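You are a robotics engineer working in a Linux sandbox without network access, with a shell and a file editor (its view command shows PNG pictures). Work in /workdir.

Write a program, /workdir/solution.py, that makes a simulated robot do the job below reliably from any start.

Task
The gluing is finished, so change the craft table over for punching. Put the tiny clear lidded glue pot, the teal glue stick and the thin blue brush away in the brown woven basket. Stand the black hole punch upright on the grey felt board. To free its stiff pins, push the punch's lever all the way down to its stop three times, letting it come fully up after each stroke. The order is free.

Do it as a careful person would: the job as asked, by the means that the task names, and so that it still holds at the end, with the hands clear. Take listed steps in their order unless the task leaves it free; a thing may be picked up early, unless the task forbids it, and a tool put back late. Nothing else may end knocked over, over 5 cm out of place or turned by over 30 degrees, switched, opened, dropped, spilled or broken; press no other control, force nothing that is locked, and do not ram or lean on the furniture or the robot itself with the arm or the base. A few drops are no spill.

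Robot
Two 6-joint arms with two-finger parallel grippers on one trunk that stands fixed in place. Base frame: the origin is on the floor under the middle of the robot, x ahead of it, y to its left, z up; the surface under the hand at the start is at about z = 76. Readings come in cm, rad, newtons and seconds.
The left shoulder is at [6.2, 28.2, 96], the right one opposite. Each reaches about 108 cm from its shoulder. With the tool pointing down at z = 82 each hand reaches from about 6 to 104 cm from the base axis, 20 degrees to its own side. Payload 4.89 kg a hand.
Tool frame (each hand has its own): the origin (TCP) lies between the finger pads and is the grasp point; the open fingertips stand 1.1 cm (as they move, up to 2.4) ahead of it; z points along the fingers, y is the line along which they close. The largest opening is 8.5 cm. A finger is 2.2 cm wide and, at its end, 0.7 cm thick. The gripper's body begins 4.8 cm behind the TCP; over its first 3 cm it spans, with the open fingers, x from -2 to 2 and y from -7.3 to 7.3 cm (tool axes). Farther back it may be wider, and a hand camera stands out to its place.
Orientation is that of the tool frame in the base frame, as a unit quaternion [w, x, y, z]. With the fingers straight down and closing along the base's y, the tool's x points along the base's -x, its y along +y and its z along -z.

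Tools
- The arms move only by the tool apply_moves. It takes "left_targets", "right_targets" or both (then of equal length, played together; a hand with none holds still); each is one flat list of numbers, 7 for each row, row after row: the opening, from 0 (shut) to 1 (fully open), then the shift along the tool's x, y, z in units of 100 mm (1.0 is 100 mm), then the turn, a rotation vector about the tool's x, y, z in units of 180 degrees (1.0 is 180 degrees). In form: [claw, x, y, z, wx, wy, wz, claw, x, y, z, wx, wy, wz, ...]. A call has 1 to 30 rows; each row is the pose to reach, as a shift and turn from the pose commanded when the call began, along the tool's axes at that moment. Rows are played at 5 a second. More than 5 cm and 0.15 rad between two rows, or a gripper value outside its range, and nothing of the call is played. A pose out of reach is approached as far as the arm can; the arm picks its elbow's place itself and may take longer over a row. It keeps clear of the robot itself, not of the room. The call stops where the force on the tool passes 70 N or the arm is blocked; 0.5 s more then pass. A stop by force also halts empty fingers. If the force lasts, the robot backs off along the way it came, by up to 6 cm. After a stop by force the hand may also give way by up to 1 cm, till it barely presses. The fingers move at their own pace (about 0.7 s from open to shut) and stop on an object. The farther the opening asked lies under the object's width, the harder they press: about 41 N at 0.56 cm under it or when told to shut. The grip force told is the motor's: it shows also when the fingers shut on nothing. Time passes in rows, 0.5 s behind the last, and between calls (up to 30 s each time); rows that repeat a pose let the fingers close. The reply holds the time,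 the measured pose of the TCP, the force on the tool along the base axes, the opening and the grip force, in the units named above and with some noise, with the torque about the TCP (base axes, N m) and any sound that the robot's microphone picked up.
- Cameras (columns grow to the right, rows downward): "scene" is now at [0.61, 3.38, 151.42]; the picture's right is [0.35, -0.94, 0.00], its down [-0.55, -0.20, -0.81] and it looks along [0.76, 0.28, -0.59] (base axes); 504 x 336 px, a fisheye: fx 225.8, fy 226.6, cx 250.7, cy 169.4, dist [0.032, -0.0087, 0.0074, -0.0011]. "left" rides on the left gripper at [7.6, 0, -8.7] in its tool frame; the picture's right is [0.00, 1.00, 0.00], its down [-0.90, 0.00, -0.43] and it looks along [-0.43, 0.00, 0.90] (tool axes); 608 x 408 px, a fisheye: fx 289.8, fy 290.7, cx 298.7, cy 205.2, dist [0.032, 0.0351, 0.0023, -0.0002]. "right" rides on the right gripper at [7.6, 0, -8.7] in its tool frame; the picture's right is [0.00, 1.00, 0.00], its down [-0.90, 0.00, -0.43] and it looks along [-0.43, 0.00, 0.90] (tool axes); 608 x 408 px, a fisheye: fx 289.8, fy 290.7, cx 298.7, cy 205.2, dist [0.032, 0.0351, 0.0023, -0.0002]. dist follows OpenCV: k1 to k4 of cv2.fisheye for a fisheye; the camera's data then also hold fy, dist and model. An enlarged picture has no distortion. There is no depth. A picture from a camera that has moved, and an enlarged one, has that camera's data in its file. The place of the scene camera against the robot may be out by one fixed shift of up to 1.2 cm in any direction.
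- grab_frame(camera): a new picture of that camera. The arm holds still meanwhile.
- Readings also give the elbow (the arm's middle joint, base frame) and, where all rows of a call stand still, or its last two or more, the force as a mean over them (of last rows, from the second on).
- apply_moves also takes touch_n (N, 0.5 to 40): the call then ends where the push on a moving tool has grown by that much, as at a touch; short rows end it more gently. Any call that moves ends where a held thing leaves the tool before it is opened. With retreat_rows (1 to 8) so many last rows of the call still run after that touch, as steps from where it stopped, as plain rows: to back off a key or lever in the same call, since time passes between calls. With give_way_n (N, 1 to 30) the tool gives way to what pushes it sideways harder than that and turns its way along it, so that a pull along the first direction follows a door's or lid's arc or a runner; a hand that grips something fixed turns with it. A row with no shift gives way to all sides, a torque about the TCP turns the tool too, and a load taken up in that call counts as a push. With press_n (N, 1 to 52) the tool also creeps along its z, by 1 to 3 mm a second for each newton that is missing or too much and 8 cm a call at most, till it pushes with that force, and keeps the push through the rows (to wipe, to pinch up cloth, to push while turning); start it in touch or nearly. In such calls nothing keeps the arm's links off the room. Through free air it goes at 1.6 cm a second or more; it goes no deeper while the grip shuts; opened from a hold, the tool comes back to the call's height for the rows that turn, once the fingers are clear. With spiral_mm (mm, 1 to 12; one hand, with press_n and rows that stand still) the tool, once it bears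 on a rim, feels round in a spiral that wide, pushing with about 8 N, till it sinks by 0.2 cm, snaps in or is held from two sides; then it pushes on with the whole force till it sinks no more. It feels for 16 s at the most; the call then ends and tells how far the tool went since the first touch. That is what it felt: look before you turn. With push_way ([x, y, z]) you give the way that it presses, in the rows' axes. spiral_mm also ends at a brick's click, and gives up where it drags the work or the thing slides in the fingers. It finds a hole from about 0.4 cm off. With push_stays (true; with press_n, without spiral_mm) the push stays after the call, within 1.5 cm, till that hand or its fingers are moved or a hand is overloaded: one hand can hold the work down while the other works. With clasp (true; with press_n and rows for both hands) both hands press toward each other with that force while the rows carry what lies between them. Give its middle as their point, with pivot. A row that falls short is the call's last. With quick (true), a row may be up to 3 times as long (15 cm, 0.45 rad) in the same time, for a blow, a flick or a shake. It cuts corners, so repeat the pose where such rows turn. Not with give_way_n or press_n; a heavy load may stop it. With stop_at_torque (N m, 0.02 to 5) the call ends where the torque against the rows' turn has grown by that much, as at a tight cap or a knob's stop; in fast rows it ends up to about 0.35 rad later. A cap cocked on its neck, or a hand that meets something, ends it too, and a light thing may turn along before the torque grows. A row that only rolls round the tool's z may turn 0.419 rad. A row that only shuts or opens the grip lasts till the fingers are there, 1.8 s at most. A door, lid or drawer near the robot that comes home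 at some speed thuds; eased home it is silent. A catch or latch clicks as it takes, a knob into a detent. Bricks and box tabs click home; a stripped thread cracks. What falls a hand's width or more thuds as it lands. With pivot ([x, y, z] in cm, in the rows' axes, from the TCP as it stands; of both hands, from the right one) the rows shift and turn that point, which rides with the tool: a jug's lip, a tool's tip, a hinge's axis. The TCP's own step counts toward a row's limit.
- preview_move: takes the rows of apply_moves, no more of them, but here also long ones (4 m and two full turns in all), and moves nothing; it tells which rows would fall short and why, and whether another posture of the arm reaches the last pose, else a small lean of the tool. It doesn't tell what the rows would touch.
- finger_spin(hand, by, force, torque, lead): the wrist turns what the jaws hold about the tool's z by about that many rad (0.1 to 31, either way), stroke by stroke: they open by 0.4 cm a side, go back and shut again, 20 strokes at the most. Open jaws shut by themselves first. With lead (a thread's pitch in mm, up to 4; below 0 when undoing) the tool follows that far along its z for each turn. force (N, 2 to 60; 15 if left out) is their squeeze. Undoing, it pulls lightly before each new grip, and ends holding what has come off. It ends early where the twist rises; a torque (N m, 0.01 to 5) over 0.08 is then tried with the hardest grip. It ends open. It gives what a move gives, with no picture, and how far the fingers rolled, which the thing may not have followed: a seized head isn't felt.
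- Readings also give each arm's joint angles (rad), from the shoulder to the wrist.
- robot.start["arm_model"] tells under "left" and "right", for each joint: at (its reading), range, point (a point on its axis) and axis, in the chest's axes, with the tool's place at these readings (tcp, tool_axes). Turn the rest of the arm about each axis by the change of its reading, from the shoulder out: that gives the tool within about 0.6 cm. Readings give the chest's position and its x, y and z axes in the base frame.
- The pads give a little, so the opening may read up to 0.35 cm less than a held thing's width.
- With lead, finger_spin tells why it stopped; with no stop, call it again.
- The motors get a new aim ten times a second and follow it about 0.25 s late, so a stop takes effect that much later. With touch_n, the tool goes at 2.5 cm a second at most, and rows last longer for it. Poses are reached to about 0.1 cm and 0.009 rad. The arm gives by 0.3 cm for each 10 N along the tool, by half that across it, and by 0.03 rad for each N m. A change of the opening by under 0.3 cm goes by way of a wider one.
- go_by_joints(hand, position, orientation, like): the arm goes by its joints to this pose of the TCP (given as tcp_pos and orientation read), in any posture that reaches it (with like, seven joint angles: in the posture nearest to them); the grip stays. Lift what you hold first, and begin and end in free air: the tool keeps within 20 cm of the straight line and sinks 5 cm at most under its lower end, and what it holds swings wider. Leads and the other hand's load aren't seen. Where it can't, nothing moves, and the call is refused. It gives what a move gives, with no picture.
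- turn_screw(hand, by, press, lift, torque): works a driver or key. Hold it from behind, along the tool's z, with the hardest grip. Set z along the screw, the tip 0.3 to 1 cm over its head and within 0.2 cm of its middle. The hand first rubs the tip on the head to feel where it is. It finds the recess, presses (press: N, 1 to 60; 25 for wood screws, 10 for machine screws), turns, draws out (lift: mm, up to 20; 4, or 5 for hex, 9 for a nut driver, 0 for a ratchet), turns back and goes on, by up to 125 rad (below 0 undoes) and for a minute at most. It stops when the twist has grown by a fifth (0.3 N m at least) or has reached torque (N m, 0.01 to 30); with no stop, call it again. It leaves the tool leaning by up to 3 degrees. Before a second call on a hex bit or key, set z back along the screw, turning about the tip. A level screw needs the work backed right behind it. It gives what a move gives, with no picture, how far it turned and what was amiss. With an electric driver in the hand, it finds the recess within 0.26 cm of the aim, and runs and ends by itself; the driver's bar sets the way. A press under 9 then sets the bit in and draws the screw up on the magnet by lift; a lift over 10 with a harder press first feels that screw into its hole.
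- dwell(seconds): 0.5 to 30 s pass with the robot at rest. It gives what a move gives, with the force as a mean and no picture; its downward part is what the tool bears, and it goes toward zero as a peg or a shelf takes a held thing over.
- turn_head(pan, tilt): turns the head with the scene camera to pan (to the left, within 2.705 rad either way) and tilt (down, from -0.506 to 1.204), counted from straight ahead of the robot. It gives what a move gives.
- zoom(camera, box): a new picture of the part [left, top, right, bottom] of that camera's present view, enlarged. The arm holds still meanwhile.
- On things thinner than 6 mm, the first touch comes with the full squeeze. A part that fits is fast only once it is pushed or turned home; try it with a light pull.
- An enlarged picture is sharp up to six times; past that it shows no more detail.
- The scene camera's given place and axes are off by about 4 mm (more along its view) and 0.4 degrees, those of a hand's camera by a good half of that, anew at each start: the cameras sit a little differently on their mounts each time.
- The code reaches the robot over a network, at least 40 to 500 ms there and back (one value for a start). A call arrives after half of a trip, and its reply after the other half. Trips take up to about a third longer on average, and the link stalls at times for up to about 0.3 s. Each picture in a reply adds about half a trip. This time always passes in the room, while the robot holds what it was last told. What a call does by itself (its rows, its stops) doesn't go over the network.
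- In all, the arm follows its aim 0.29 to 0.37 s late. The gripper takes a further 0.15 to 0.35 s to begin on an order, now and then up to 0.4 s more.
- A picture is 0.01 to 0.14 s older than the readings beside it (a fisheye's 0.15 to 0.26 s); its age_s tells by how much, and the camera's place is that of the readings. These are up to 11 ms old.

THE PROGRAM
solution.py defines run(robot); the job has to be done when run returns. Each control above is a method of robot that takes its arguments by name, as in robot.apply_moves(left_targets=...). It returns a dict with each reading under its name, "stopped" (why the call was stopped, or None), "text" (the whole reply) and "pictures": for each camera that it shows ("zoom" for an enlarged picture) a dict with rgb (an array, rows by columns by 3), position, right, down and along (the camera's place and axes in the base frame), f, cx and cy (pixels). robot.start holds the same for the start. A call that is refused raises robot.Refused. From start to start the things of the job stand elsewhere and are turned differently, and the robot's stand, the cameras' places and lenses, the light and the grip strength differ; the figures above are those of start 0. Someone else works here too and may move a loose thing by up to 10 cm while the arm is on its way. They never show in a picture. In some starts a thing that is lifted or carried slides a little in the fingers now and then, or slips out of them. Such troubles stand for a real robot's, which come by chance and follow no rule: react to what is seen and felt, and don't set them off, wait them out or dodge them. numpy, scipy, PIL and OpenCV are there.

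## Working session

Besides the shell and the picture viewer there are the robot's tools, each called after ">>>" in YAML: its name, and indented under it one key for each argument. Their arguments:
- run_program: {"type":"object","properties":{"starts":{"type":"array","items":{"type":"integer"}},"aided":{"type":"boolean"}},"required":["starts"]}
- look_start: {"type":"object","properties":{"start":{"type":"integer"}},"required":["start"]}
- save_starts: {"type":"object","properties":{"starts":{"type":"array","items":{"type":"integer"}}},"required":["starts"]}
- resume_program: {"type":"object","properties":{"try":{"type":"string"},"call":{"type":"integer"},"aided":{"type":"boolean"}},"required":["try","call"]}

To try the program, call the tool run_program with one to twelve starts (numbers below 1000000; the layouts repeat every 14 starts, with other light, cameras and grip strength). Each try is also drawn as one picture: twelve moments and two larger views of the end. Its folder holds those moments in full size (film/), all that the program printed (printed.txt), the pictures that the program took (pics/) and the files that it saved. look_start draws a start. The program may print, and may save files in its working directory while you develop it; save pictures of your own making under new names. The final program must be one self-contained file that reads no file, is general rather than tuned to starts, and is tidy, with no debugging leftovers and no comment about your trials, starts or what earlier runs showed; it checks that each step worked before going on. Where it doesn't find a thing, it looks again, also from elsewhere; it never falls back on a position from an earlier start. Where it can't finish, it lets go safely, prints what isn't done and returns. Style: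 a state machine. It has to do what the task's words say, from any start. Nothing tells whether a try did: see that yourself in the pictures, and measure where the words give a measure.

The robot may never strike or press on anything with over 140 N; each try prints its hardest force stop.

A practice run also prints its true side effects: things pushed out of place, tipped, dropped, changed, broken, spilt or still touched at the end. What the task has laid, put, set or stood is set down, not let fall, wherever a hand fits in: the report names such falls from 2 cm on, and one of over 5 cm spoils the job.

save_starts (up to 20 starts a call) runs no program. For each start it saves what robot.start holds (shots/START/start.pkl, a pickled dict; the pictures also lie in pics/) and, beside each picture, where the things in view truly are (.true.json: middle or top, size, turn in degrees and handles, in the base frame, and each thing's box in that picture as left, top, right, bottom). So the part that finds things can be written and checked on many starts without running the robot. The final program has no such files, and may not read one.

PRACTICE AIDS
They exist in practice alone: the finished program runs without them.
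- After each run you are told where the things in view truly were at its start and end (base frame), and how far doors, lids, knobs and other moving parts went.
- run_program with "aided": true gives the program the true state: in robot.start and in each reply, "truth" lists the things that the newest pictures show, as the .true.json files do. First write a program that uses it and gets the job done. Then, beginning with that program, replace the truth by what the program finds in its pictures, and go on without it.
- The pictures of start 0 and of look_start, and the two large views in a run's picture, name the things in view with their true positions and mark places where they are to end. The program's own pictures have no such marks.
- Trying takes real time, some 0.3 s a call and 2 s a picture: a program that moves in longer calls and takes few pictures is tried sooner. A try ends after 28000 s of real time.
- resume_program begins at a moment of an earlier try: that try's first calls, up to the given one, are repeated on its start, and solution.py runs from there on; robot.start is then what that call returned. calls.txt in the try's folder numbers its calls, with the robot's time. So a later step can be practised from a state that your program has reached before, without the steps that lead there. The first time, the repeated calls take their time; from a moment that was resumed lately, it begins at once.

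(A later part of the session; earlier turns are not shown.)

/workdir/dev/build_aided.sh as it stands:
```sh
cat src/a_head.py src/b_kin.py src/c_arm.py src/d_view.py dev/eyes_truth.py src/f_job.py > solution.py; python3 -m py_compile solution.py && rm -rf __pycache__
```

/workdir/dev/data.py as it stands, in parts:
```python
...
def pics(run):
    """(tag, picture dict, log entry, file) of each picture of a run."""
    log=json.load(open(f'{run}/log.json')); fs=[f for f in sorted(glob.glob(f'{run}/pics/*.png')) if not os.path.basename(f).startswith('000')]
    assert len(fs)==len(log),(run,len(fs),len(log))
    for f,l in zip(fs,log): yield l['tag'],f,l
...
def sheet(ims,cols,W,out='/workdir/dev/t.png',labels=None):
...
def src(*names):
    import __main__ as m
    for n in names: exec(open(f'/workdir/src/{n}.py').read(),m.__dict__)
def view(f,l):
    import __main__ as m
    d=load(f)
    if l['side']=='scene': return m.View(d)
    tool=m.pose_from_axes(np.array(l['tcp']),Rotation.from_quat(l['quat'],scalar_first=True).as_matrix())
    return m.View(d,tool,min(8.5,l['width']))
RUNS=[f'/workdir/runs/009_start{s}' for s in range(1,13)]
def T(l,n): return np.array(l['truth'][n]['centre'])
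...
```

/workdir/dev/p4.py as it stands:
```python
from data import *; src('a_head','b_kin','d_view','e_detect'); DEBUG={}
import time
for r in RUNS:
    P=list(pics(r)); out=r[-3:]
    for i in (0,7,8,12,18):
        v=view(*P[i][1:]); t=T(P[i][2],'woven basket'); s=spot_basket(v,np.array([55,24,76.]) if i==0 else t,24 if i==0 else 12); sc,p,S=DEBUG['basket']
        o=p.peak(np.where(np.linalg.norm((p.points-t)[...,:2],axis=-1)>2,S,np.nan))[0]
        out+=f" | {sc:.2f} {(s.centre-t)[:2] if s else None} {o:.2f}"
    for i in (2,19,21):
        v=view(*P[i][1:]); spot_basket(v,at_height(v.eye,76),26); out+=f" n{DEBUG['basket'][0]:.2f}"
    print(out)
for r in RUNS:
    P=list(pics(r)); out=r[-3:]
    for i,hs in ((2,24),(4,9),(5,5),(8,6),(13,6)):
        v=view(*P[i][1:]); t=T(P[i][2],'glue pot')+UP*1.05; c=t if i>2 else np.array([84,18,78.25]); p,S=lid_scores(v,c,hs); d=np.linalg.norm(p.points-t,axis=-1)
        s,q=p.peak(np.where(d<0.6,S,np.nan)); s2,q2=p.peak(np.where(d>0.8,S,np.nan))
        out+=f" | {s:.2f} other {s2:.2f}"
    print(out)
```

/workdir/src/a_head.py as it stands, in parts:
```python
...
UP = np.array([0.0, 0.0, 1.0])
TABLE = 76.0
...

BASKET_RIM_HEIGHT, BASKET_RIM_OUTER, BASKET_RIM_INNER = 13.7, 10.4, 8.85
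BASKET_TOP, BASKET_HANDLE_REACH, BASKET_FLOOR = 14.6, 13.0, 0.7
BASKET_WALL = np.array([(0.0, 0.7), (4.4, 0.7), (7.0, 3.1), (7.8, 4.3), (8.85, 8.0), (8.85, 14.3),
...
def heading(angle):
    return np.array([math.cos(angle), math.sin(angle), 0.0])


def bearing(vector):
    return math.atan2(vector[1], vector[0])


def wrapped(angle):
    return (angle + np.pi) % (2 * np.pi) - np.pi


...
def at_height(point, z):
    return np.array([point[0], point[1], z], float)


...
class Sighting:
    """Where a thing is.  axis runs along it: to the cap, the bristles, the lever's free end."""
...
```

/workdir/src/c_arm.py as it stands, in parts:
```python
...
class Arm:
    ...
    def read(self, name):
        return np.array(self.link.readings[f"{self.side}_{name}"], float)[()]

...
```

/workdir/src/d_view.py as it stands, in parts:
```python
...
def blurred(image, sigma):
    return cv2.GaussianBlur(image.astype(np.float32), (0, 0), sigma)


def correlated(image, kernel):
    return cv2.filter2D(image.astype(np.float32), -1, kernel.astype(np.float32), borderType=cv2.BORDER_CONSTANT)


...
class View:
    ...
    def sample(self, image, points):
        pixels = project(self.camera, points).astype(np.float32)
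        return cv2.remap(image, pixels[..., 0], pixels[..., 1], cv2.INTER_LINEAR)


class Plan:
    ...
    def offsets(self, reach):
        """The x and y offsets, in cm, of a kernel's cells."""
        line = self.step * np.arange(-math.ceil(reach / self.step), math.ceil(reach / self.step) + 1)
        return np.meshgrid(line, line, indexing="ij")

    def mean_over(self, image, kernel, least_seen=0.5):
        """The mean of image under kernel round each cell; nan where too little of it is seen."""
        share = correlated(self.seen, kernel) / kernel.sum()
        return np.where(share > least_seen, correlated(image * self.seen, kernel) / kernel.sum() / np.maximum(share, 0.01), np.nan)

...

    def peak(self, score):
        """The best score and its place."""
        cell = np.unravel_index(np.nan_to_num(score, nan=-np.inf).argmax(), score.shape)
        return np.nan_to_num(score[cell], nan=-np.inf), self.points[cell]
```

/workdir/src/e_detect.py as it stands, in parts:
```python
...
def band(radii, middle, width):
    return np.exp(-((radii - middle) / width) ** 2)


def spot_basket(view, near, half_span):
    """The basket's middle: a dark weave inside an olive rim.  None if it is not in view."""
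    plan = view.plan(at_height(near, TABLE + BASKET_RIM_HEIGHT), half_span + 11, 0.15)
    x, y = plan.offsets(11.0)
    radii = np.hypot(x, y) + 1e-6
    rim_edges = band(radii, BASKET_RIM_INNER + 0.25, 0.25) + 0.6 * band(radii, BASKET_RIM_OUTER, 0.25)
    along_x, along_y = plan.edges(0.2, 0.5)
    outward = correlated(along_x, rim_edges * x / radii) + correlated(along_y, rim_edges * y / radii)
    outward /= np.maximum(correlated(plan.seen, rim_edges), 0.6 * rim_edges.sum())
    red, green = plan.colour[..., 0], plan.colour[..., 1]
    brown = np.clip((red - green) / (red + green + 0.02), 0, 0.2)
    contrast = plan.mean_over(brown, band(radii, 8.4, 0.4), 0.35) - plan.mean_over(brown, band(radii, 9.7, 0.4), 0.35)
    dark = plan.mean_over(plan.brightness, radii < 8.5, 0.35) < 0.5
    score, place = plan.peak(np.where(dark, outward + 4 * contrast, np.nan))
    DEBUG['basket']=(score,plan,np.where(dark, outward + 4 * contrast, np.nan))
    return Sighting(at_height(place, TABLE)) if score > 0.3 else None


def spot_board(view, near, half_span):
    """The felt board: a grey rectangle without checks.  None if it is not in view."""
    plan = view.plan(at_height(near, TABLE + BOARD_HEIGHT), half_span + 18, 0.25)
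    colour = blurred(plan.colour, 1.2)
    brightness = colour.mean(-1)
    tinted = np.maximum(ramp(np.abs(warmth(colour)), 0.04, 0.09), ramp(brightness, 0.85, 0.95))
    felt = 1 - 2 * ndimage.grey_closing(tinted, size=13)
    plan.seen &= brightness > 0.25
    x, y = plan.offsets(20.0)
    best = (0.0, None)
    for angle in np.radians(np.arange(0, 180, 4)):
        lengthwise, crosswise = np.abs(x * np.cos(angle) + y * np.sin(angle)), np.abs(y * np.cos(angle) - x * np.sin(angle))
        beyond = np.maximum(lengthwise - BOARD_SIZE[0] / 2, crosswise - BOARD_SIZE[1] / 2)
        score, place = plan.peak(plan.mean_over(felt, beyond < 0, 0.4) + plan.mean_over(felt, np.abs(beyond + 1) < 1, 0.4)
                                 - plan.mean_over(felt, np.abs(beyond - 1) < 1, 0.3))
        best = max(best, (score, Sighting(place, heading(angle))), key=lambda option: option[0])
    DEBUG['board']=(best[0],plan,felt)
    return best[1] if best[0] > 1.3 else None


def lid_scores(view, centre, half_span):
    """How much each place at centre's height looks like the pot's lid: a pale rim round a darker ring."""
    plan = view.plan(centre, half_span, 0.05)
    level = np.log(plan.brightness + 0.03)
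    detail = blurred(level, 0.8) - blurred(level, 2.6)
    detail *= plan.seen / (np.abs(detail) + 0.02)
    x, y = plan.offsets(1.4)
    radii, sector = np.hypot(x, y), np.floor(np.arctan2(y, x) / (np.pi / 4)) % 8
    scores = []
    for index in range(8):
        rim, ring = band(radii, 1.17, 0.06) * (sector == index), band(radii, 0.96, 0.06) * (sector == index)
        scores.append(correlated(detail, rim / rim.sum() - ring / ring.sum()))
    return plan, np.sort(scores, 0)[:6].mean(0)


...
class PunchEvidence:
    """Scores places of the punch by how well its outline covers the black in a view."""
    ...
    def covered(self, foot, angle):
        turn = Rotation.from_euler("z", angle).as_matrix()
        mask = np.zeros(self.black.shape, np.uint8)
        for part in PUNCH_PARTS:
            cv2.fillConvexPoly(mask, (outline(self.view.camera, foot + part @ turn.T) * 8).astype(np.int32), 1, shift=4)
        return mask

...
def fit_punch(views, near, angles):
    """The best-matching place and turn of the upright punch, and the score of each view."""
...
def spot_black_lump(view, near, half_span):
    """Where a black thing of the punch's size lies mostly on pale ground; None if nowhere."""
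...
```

```bash
cd /workdir; cat > dev/p5.py <<'EOF'
from data import *; src('a_head','b_kin','d_view','e_detect'); DEBUG={}
import time; ims=[]
for r in RUNS:
    P=list(pics(r)); out=r[-3:]
    for i,(tag,f,l) in enumerate(P):
        if 'board' in tag and 'zoom' in f:
            v=view(f,l); t=T(l,'felt ironing board'); t0=time.time(); s=spot_board(v,np.array([52,-6,76.]),14); sc,p,felt=DEBUG['board']
            out+=f" | {l['side'][0]} {sc:.2f} "+(f"{(s.centre-t)[:2]} {math.degrees(bearing(s.axis)):.0f}" if s else 'None')
            if r[-2:] in('t1','t4','t6','12') : ims+=[p.colour*.8,(felt+1)/2*p.seen+0.4*~p.seen]
    print(out,round(time.time()-t0,1))
sheet(ims,8,240)
EOF
cd dev; time python3 p5.py
```

```text
rt1 | r 2.59 [ 0.75 -0.25] 88 | s 2.49 [ 0.75 -0.5 ] 88 | s 2.35 [-0.5 -0.5] 88 | r 2.56 [ 0.75 -0.25] 88 1.0
rt2 | r 2.77 [-0.25 -0.25] 88 | s 2.74 [ 0.25 -0.75] 88 | s 2.52 [ 0.   -0.75] 88 | r 2.76 [-0.25 -0.25] 88 1.1
rt3 | r 2.54 [ 0.5  -0.25] 88 | s 2.69 [ 0.25 -0.5 ] 88 | r 2.45 [ 0.5  -0.25] 88 | r 2.47 [ 0.5  -0.25] 88 | r 2.46 [ 0.5  -0.25] 88 1.1
rt4 | r 2.67 [0.5  0.25] 88 | s 2.73 [-0.25 -0.75] 88 | s 2.64 [ 0.   -0.75] 92 | r 2.67 [0.5  0.25] 88 1.0
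rt5 | r 2.67 [ 0.   -0.75] 88 | s 2.63 [0.5 0.5] 92 1.1
rt6 | r 2.73 [ 0.25 -0.25] 88 | s 2.60 [-0.75 -0.25] 88 | s 2.45 [-0.75 -0.25] 92 | r 2.69 [ 0.25 -0.25] 88 1.1
rt7 | r 2.58 [ 0.25 -0.5 ] 88 | s 2.64 [ 0.5 -0.5] 88 | r 2.59 [ 0.25 -0.75] 88 | r 2.58 [ 0.25 -0.5 ] 88 | r 2.60 [ 0.25 -0.75] 88 1.1
rt8 | r 2.58 [ 0.25 -0.5 ] 88 | s 2.70 [ 0.75 -0.5 ] 88 | s 1.50 [ 1.5 -7. ] 64 1.1
rt9 | r 2.32 [0.5 0. ] 88 | s 2.29 [-0.75 -1.  ] 92 | r 2.34 [0.5 0. ] 88 | r 2.31 [0.75 0.  ] 88 | r 2.33 [0.5 0. ] 88 1.0
t10 | r 2.59 [0.5 0. ] 88 | s 2.58 [0.   0.25] 88 | s 2.45 [-0.25  0.25] 88 | r 2.60 [0.5 0. ] 88 1.1
t11 | r 2.49 [ 0.25 -0.5 ] 88 | s 2.71 [0.  1.5] 92 | r 2.55 [ 0.25 -0.5 ] 88 | r 2.50 [ 0.25 -0.25] 88 | r 2.51 [ 0.5 -0.5] 88 1.0
t12 | r 2.46 [ 0.75 -0.25] 88 | s 2.45 [ 0.25 -0.75] 88 | s 2.31 [-0.75 -0.75] 92 | r 2.45 [ 0.75 -0.25] 88 1.1
real	0m53.931s
user	0m53.743s
sys	0m0.178s
```

View /workdir/dev/t.png

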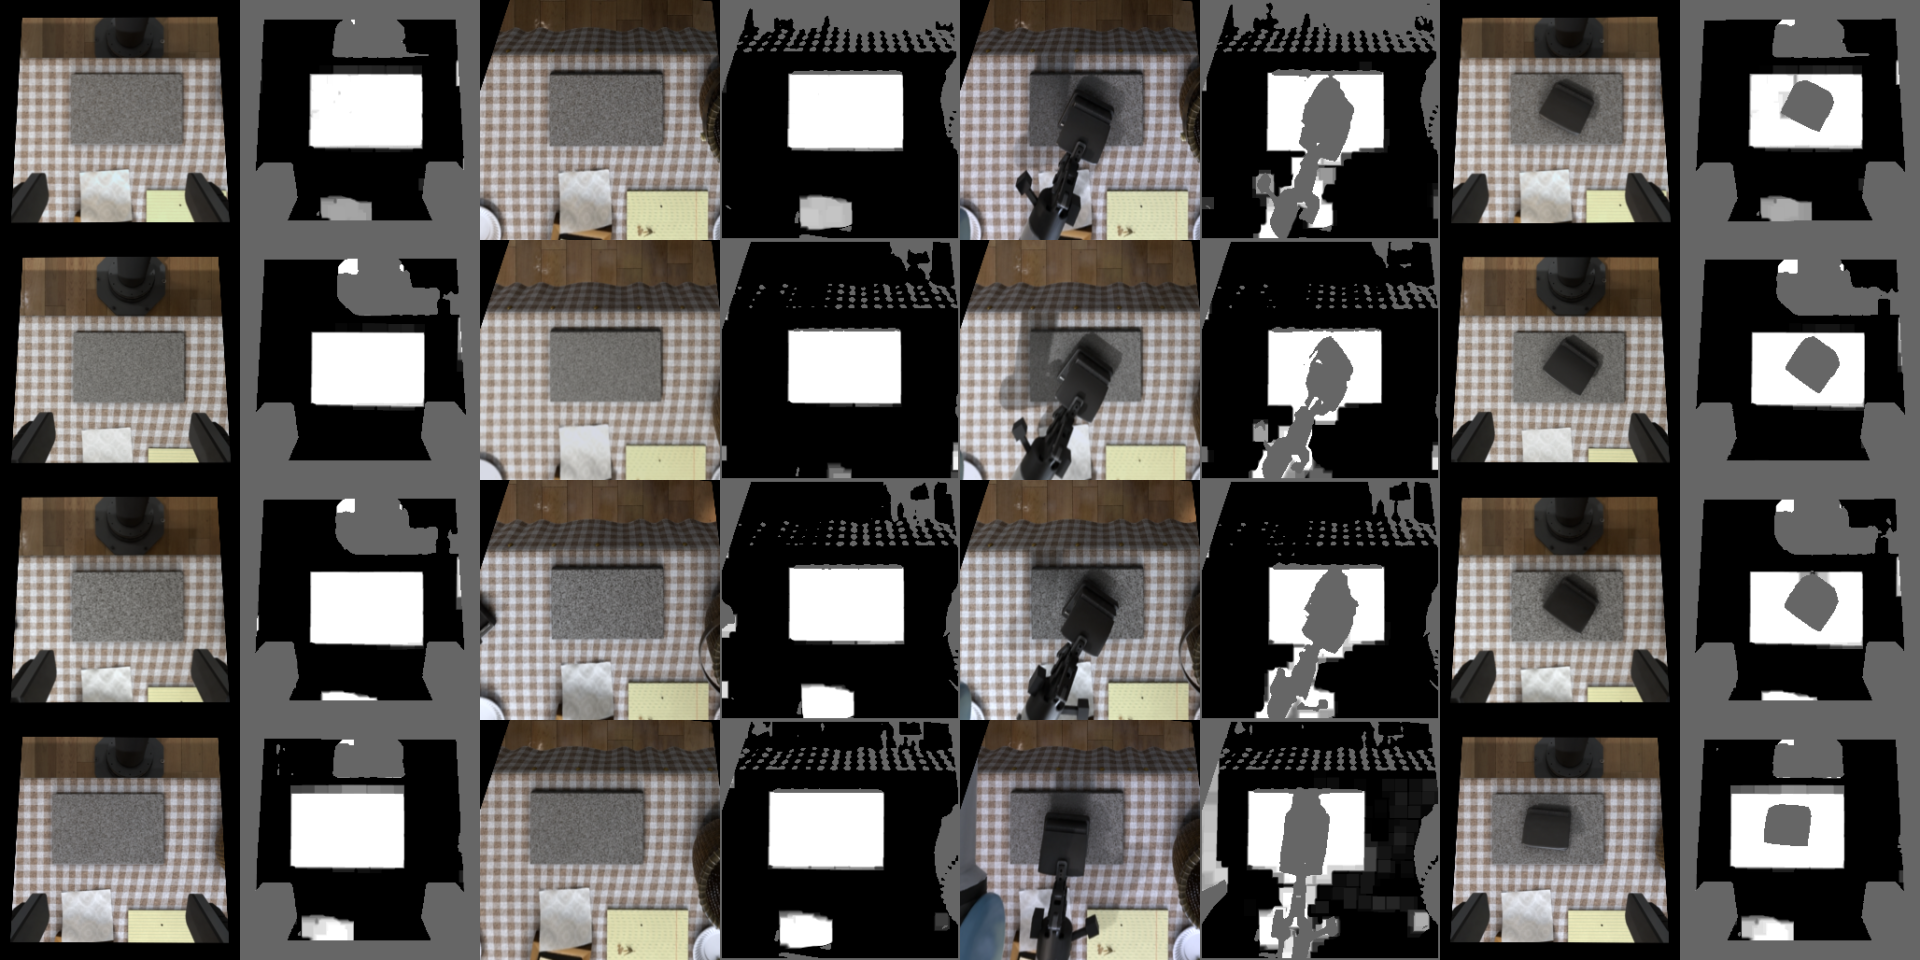

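```bash
cd /workdir; cat > dev/p3.py <<'EOF'
from data import *; src('a_head','b_kin','d_view')
ims=[]
for r in RUNS[5:8]:
    P=list(pics(r))
    for i in (0,8):
        v=view(*P[i][1:]); t=at_height(T(P[i][2],'woven basket'),90.0)
        th,rr=np.meshgrid(np.linspace(0,2*np.pi,1440,endpoint=False),np.arange(7.5,12,0.04))
        im=v.sample(v.colour,t+np.stack([rr*np.cos(th),rr*np.sin(th),0*th],-1)); ims.append(np.sqrt(im.clip(0,1)))
        F=np.abs(np.fft.rfft(im.mean(-1)[45:68].mean(0)))[20:130]; print(np.argsort(-F)[:5]+20,np.sort(-F)[:5])
sheet(ims,1,1440)
EOF
cd dev; python3 p3.py
```

```text
[ 44  88  43  90 113] [-59.79 -51.26 -15.29 -14.46 -11.45]
[44 88 89 43 87] [-55.45 -49.47 -21.97 -19.99 -19.79]
[44 88 43 45 87] [-53.87 -47.65 -15.06 -14.1  -13.82]
[44 89 87 43 86] [-41.42 -28.87 -28.03 -25.31 -22.6 ]
[45 44 90 86 43] [-40.85 -32.18 -28.51 -27.84 -27.73]
[44 45 86 90 43] [-41.24 -36.34 -31.08 -30.53 -25.91]
```

View /workdir/dev/t.png

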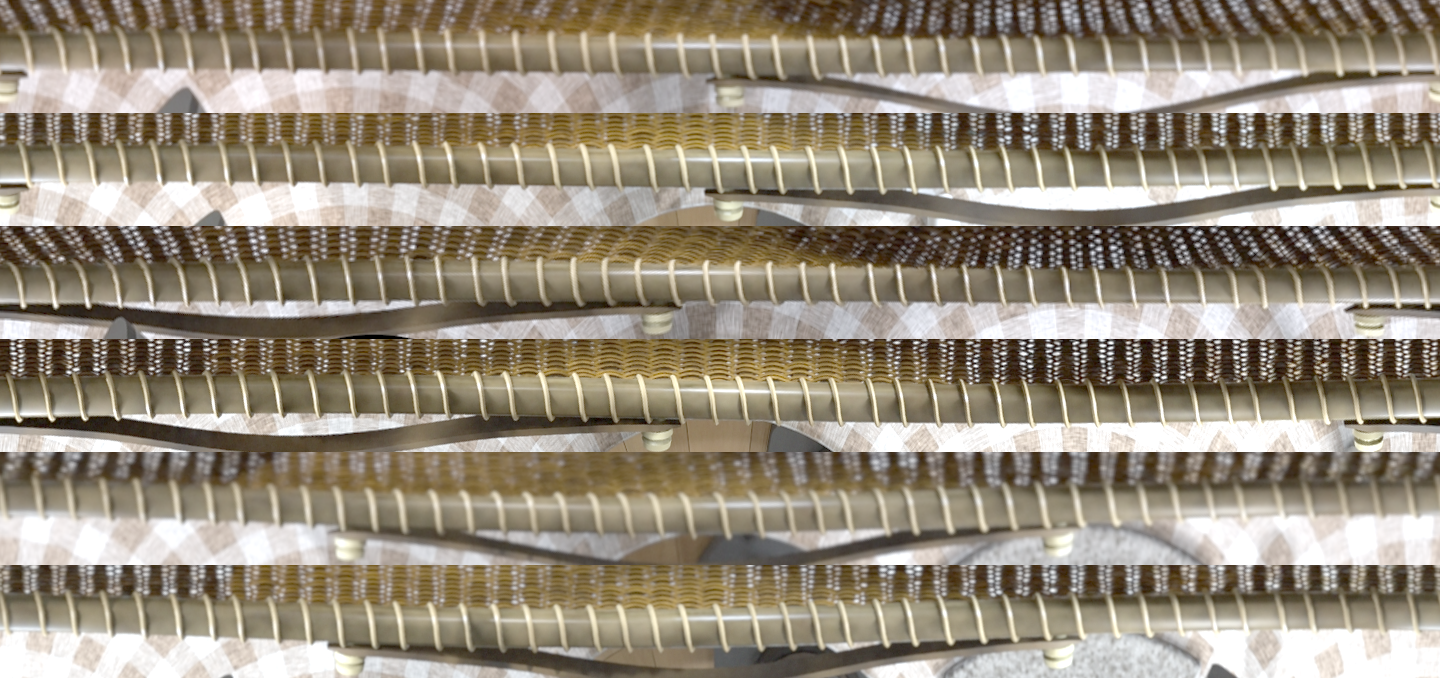

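```bash
cd /workdir; python3 - <<'EOF'
s=open('src/e_detect.py').read()
a=s.index("def spot_basket"); b=s.index("def spot_board")
s=s[:a]+'''def spot_basket(view, near, half_span):
    """The basket's middle, from its rim: paler than the weave, with evenly spaced lashings.  None if unseen."""
    plan = view.plan(at_height(near, TABLE + BASKET_RIM_HEIGHT), half_span + 11, 0.1)
    x, y = plan.offsets(11.0)
    radii, angles = np.hypot(x, y), np.arctan2(y, x)
    rim, weave = band(radii, 9.65, 0.45), band(radii, 8.4, 0.4)
    detail = plan.detail(0.1, 0.4, 0.15)
    lashings = np.hypot(*(plan.mean_over(detail, rim, 0.35, wave(BASKET_LASHINGS * angles)) for wave in (np.cos, np.sin)))
    red, green = plan.colour[..., 0], plan.colour[..., 1]
    brown = np.clip((red - green) / (red + green + 0.02), 0, 0.2)
    browner_inside = plan.mean_over(brown, weave, 0.35) - plan.mean_over(brown, rim, 0.35)
    score, place = plan.peak(lashings + 2 * browner_inside)
    DEBUG['basket']=(score,plan,lashings + 2 * browner_inside)
    return Sighting(at_height(place, TABLE)) if score > 0.22 else None


'''+s[b:]
s=s.replace('''    level = np.log(plan.brightness + 0.03)
    detail = blurred(level, 0.8) - blurred(level, 2.6)
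    detail *= plan.seen / (np.abs(detail) + 0.02)
''','''    detail = plan.detail(0.04, 0.13, 0.02)
''').replace("best[0] > 1.3","best[0] > 1.9").replace("np.arange(0, 180, 4)","np.arange(0, 180, 5)")
open('src/e_detect.py','w').write(s)
s=open('src/d_view.py').read()
a=s.index("    def mean_over"); b=s.index("    def peak")
s=s[:a]+'''    def mean_over(self, image, kernel, least_seen=0.5, factor=1.0):
        """The mean of image times factor under kernel round each cell; nan where too little of it is seen."""
        kernel = kernel / kernel.sum()
        share = correlated(self.seen, kernel)
        return np.where(share > least_seen, correlated(image * self.seen, kernel * factor) / np.maximum(share, 0.01), np.nan)

    def detail(self, fine, coarse, soft):
        """Brightness against the surroundings, squashed so that faint and strong lines count alike."""
        level = np.log(self.brightness + 0.03)
        detail = blurred(level, fine / self.step) - blurred(level, coarse / self.step)
        return detail / (np.abs(detail) + soft) * self.seen

'''+s[b:]
open('src/d_view.py','w').write(s)
s=open('src/a_head.py').read()
s=s.replace("BASKET_TOP, BASKET_HANDLE_REACH, BASKET_FLOOR = 14.6, 13.0, 0.7","BASKET_TOP, BASKET_HANDLE_REACH, BASKET_FLOOR, BASKET_LASHINGS = 14.6, 13.0, 0.7, 44")
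s=s.replace("BASKET_RIM_HEIGHT, BASKET_RIM_OUTER, BASKET_RIM_INNER = 13.7, 10.4, 8.85","BASKET_RIM_HEIGHT, BASKET_RIM_INNER = 14.0, 8.85")
open('src/a_head.py','w').write(s)
s=open('dev/p4.py').read()
open('dev/p4.py','w').write(s[:s.rindex("for r in RUNS")])
EOF
cat > dev/p6.py <<'EOF'
from data import *; src('a_head','b_kin','d_view','e_detect'); DEBUG={}
import time; ims=[]
def over(v,s):
    e=PunchEvidence(v); m=e.covered(s.centre,bearing(s.axis)); im=cv2.resize(v.colour,m.shape[::-1])**.6*.9; im[(m-cv2.erode(m,np.ones((3,3),np.uint8)))>0]=(1,0,0); return im,(e.black+1)/2
for r in RUNS:
    P=list(pics(r)); out=r[-3:]; i=21
    l=P[21][2]; t=T(l,'hole punch')-1.9*UP; v=view(*P[21][1:]); q=spot_black_lump(v,np.array([52,-42,76.]),26); out+=f" lump {DEBUG['lump']:.2f} {(q-t)[:2]}"
    for i in (22,29):
        if i+2>=len(P) or not all(P[k][0]=='find hole punch' for k in range(i,i+3)): continue
        l=P[i][2]; t=T(l,'hole punch')-1.9*UP; V=[view(*P[k][1:]) for k in range(i,i+3)]; t0=time.time()
        s,sc=fit_punch(V,t+[1.2,-1,0],np.arange(8)*np.pi/4); a=math.radians(l['truth']['hole punch']['yaw']-90)
        d=s.centre-t; out+=f" | {d@heading(a):.2f} {d@heading(a+np.pi/2):.2f} {math.degrees(wrapped(bearing(s.axis)-a)):.1f} {sc} alt {[f for f in DEBUG['fits'] if abs(wrapped(math.radians(f[0])-a))>.5][:1]} {time.time()-t0:.1f}s"
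        if r[-2:] in('t1','t4') : ims+=[x for v in V for x in over(v,s)]
    print(out)
sheet(ims,6,304)
EOF
cd dev; python3 p4.py; python3 p6.py
```

```text
rt1 | 0.30 [-0.4 -0.2] 0.12 | 0.24 [ 0.2 -0.3] 0.13 | 0.27 [-0.1 -0.3] 0.11 | 0.25 [ 0.2 -0.2] 0.12 | 0.26 [-0.1 -0.3] 0.13 n0.10 n0.14 n0.10
rt2 | 0.27 [0.1 0. ] 0.12 | 0.26 [ 0.3 -0.2] 0.12 | 0.26 [ 0.  -0.2] 0.14 | 0.24 [ 0.3 -0.2] 0.10 | 0.25 [ 0.  -0.2] 0.15 n0.12 n0.11 n0.11
rt3 | 0.32 [0.2 0.2] 0.12 | 0.25 [0.6 0. ] 0.12 | 0.31 [0.3 0.1] 0.11 | 0.24 [0.6 0. ] 0.11 | 0.31 [0.3 0. ] 0.12 n0.11 n0.11 n0.10
rt4 | 0.28 [ 0.  -0.1] 0.11 | 0.24 [ 0.2 -0.4] 0.12 | 0.26 [-0.1 -0.3] 0.15 | 0.23 [ 0.2 -0.4] 0.11 | 0.25 [-0.1 -0.3] 0.13 n0.11 n0.13 n0.12
rt5 | 0.30 [ 0.2 -0.1] 0.15 | 0.29 [ 0.5 -0.3] 0.14 | 0.29 [ 0.2 -0.3] 0.11 | 0.24 [ 0.5 -0.3] 0.11 | 0.28 [ 0.2 -0.3] 0.16 n0.09 n0.12 n0.12
rt6 | 0.30 [0.1 0. ] 0.10 | 0.29 [ 0.4 -0.2] 0.12 | 0.29 [ 0.1 -0.2] 0.12 | 0.25 [ 0.4 -0.1] 0.10 | 0.29 [ 0.1 -0.1] 0.14 n0.10 n0.15 n0.11
rt7 | 0.28 [0.1 0. ] 0.12 | 0.21 None 0.11 | 0.28 [ 0.1 -0.3] 0.12 | 0.22 [-0.3 -0.2] 0.11 | 0.28 [ 0.1 -0.3] 0.15 n0.10 n0.14 n0.13
rt8 | 0.28 [-0.2  0. ] 0.09 | 0.25 [0.1 0.2] 0.12 | 0.26 [-0.2  0.1] 0.11 | 0.23 [0.1 0.1] 0.11 | 0.24 [-0.2  0.1] 0.14 n0.12 n0.13 n0.10
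rt9 | 0.30 [ 0.3 -0.1] 0.12 | 0.29 [ 0.5 -0.2] 0.13 | 0.28 [ 0.3 -0.2] 0.12 | 0.25 [ 0.6 -0.1] 0.11 | 0.27 [ 0.3 -0.2] 0.13 n0.10 n0.12 n0.11
t10 | 0.31 [ 0.1 -0.3] 0.11 | 0.23 [ 0.3 -0.4] 0.12 | 0.28 [ 0.1 -0.3] 0.12 | 0.21 None 0.10 | 0.28 [ 0.1 -0.3] 0.14 n0.13 n0.12 n0.11
t11 | 0.26 [-0.1 -0.1] 0.10 | 0.22 [ 0.3 -0.3] 0.10 | 0.27 [ 0.1 -0.3] 0.13 | 0.21 None 0.11 | 0.25 [ 0.1 -0.3] 0.13 n0.11 n0.14 n0.12
t12 | 0.32 [-0.1  0.1] 0.11 | 0.26 [ 0.3 -0.1] 0.13 | 0.29 [ 0.  -0.1] 0.12 | 0.25 [ 0.3 -0.1] 0.11 | 0.28 [0. 0.] 0.14 n0.10 n0.12 n0.10
rt1 lump 0.91 [0.7  0.15] | -0.07 -0.18 0.7 [0.94 0.69 0.75] alt [(202, np.float64(0.68))] 0.5s | 0.05 -0.20 0.4 [0.87 0.79 0.64] alt [(238, np.float64(0.71))] 0.4s
rt2 lump 0.99 [-1.    0.35] | -0.58 -0.11 0.7 [0.86 0.83 0.61] alt [(254, np.float64(0.72))] 0.5s | -0.79 -0.09 2.8 [0.8  0.78 0.56] alt [(261, np.float64(0.68))] 0.4s
rt3 lump 0.97 [-0.15  1.15] | -0.17 0.07 -1.8 [0.89 0.82 0.79] alt [(245, np.float64(0.7))] 0.5s
rt4 lump 0.98 [-0.45  0.9 ] | -0.29 0.25 -1.6 [0.91 0.89 0.68] alt [(239, np.float64(0.76))] 0.4s | -0.33 0.25 -0.6 [0.85 0.84 0.62] alt [(229, np.float64(0.72))] 0.4s
rt5 lump 0.89 [-1.35 -0.5 ] | 0.07 0.63 -0.1 [0.51 0.29 0.62] alt [(216, np.float64(0.44))] 0.5s
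rt6 lump 0.97 [-0.7   0.25] | -0.14 0.19 0.5 [0.91 0.88 0.79] alt [(223, np.float64(0.76))] 0.4s | -0.26 -0.06 0.0 [0.85 0.78 0.68] alt [(231, np.float64(0.7))] 0.4s
rt7 lump 0.91 [-0.35 -0.8 ] | -0.02 0.39 0.4 [0.68 0.33 0.66] alt [(199, np.float64(0.49))] 0.5s
rt8 lump 0.75 [-21.4  27.2] | 2.24 0.88 58.7 [-0.01  0.27  0.52] alt [(224, np.float64(0.26))] 0.4s
rt9 lump 0.89 [0.6 0.9] | 0.06 0.34 0.9 [0.83 0.65 0.75] alt [(171, np.float64(0.6))] 0.4s
t10 lump 0.95 [0.5 0. ] | 0.14 0.05 -0.6 [0.94 0.78 0.69] alt [(208, np.float64(0.68))] 0.4s | -0.06 0.12 0.0 [0.87 0.79 0.67] alt [(232, np.float64(0.71))] 0.4s
t11 lump 0.86 [-1.1  1.6] | 0.24 -0.40 -0.1 [0.61 0.61 0.22] alt [(135, np.float64(0.42))] 0.4s
t12 lump 0.96 [0.05 0.6 ] | -0.19 -0.13 -0.2 [0.92 0.89 0.78] alt [(224, np.float64(0.77))] 0.4s | -0.14 -0.15 0.1 [0.89 0.8  0.66] alt [(91, np.float64(0.69))] 0.5s
```

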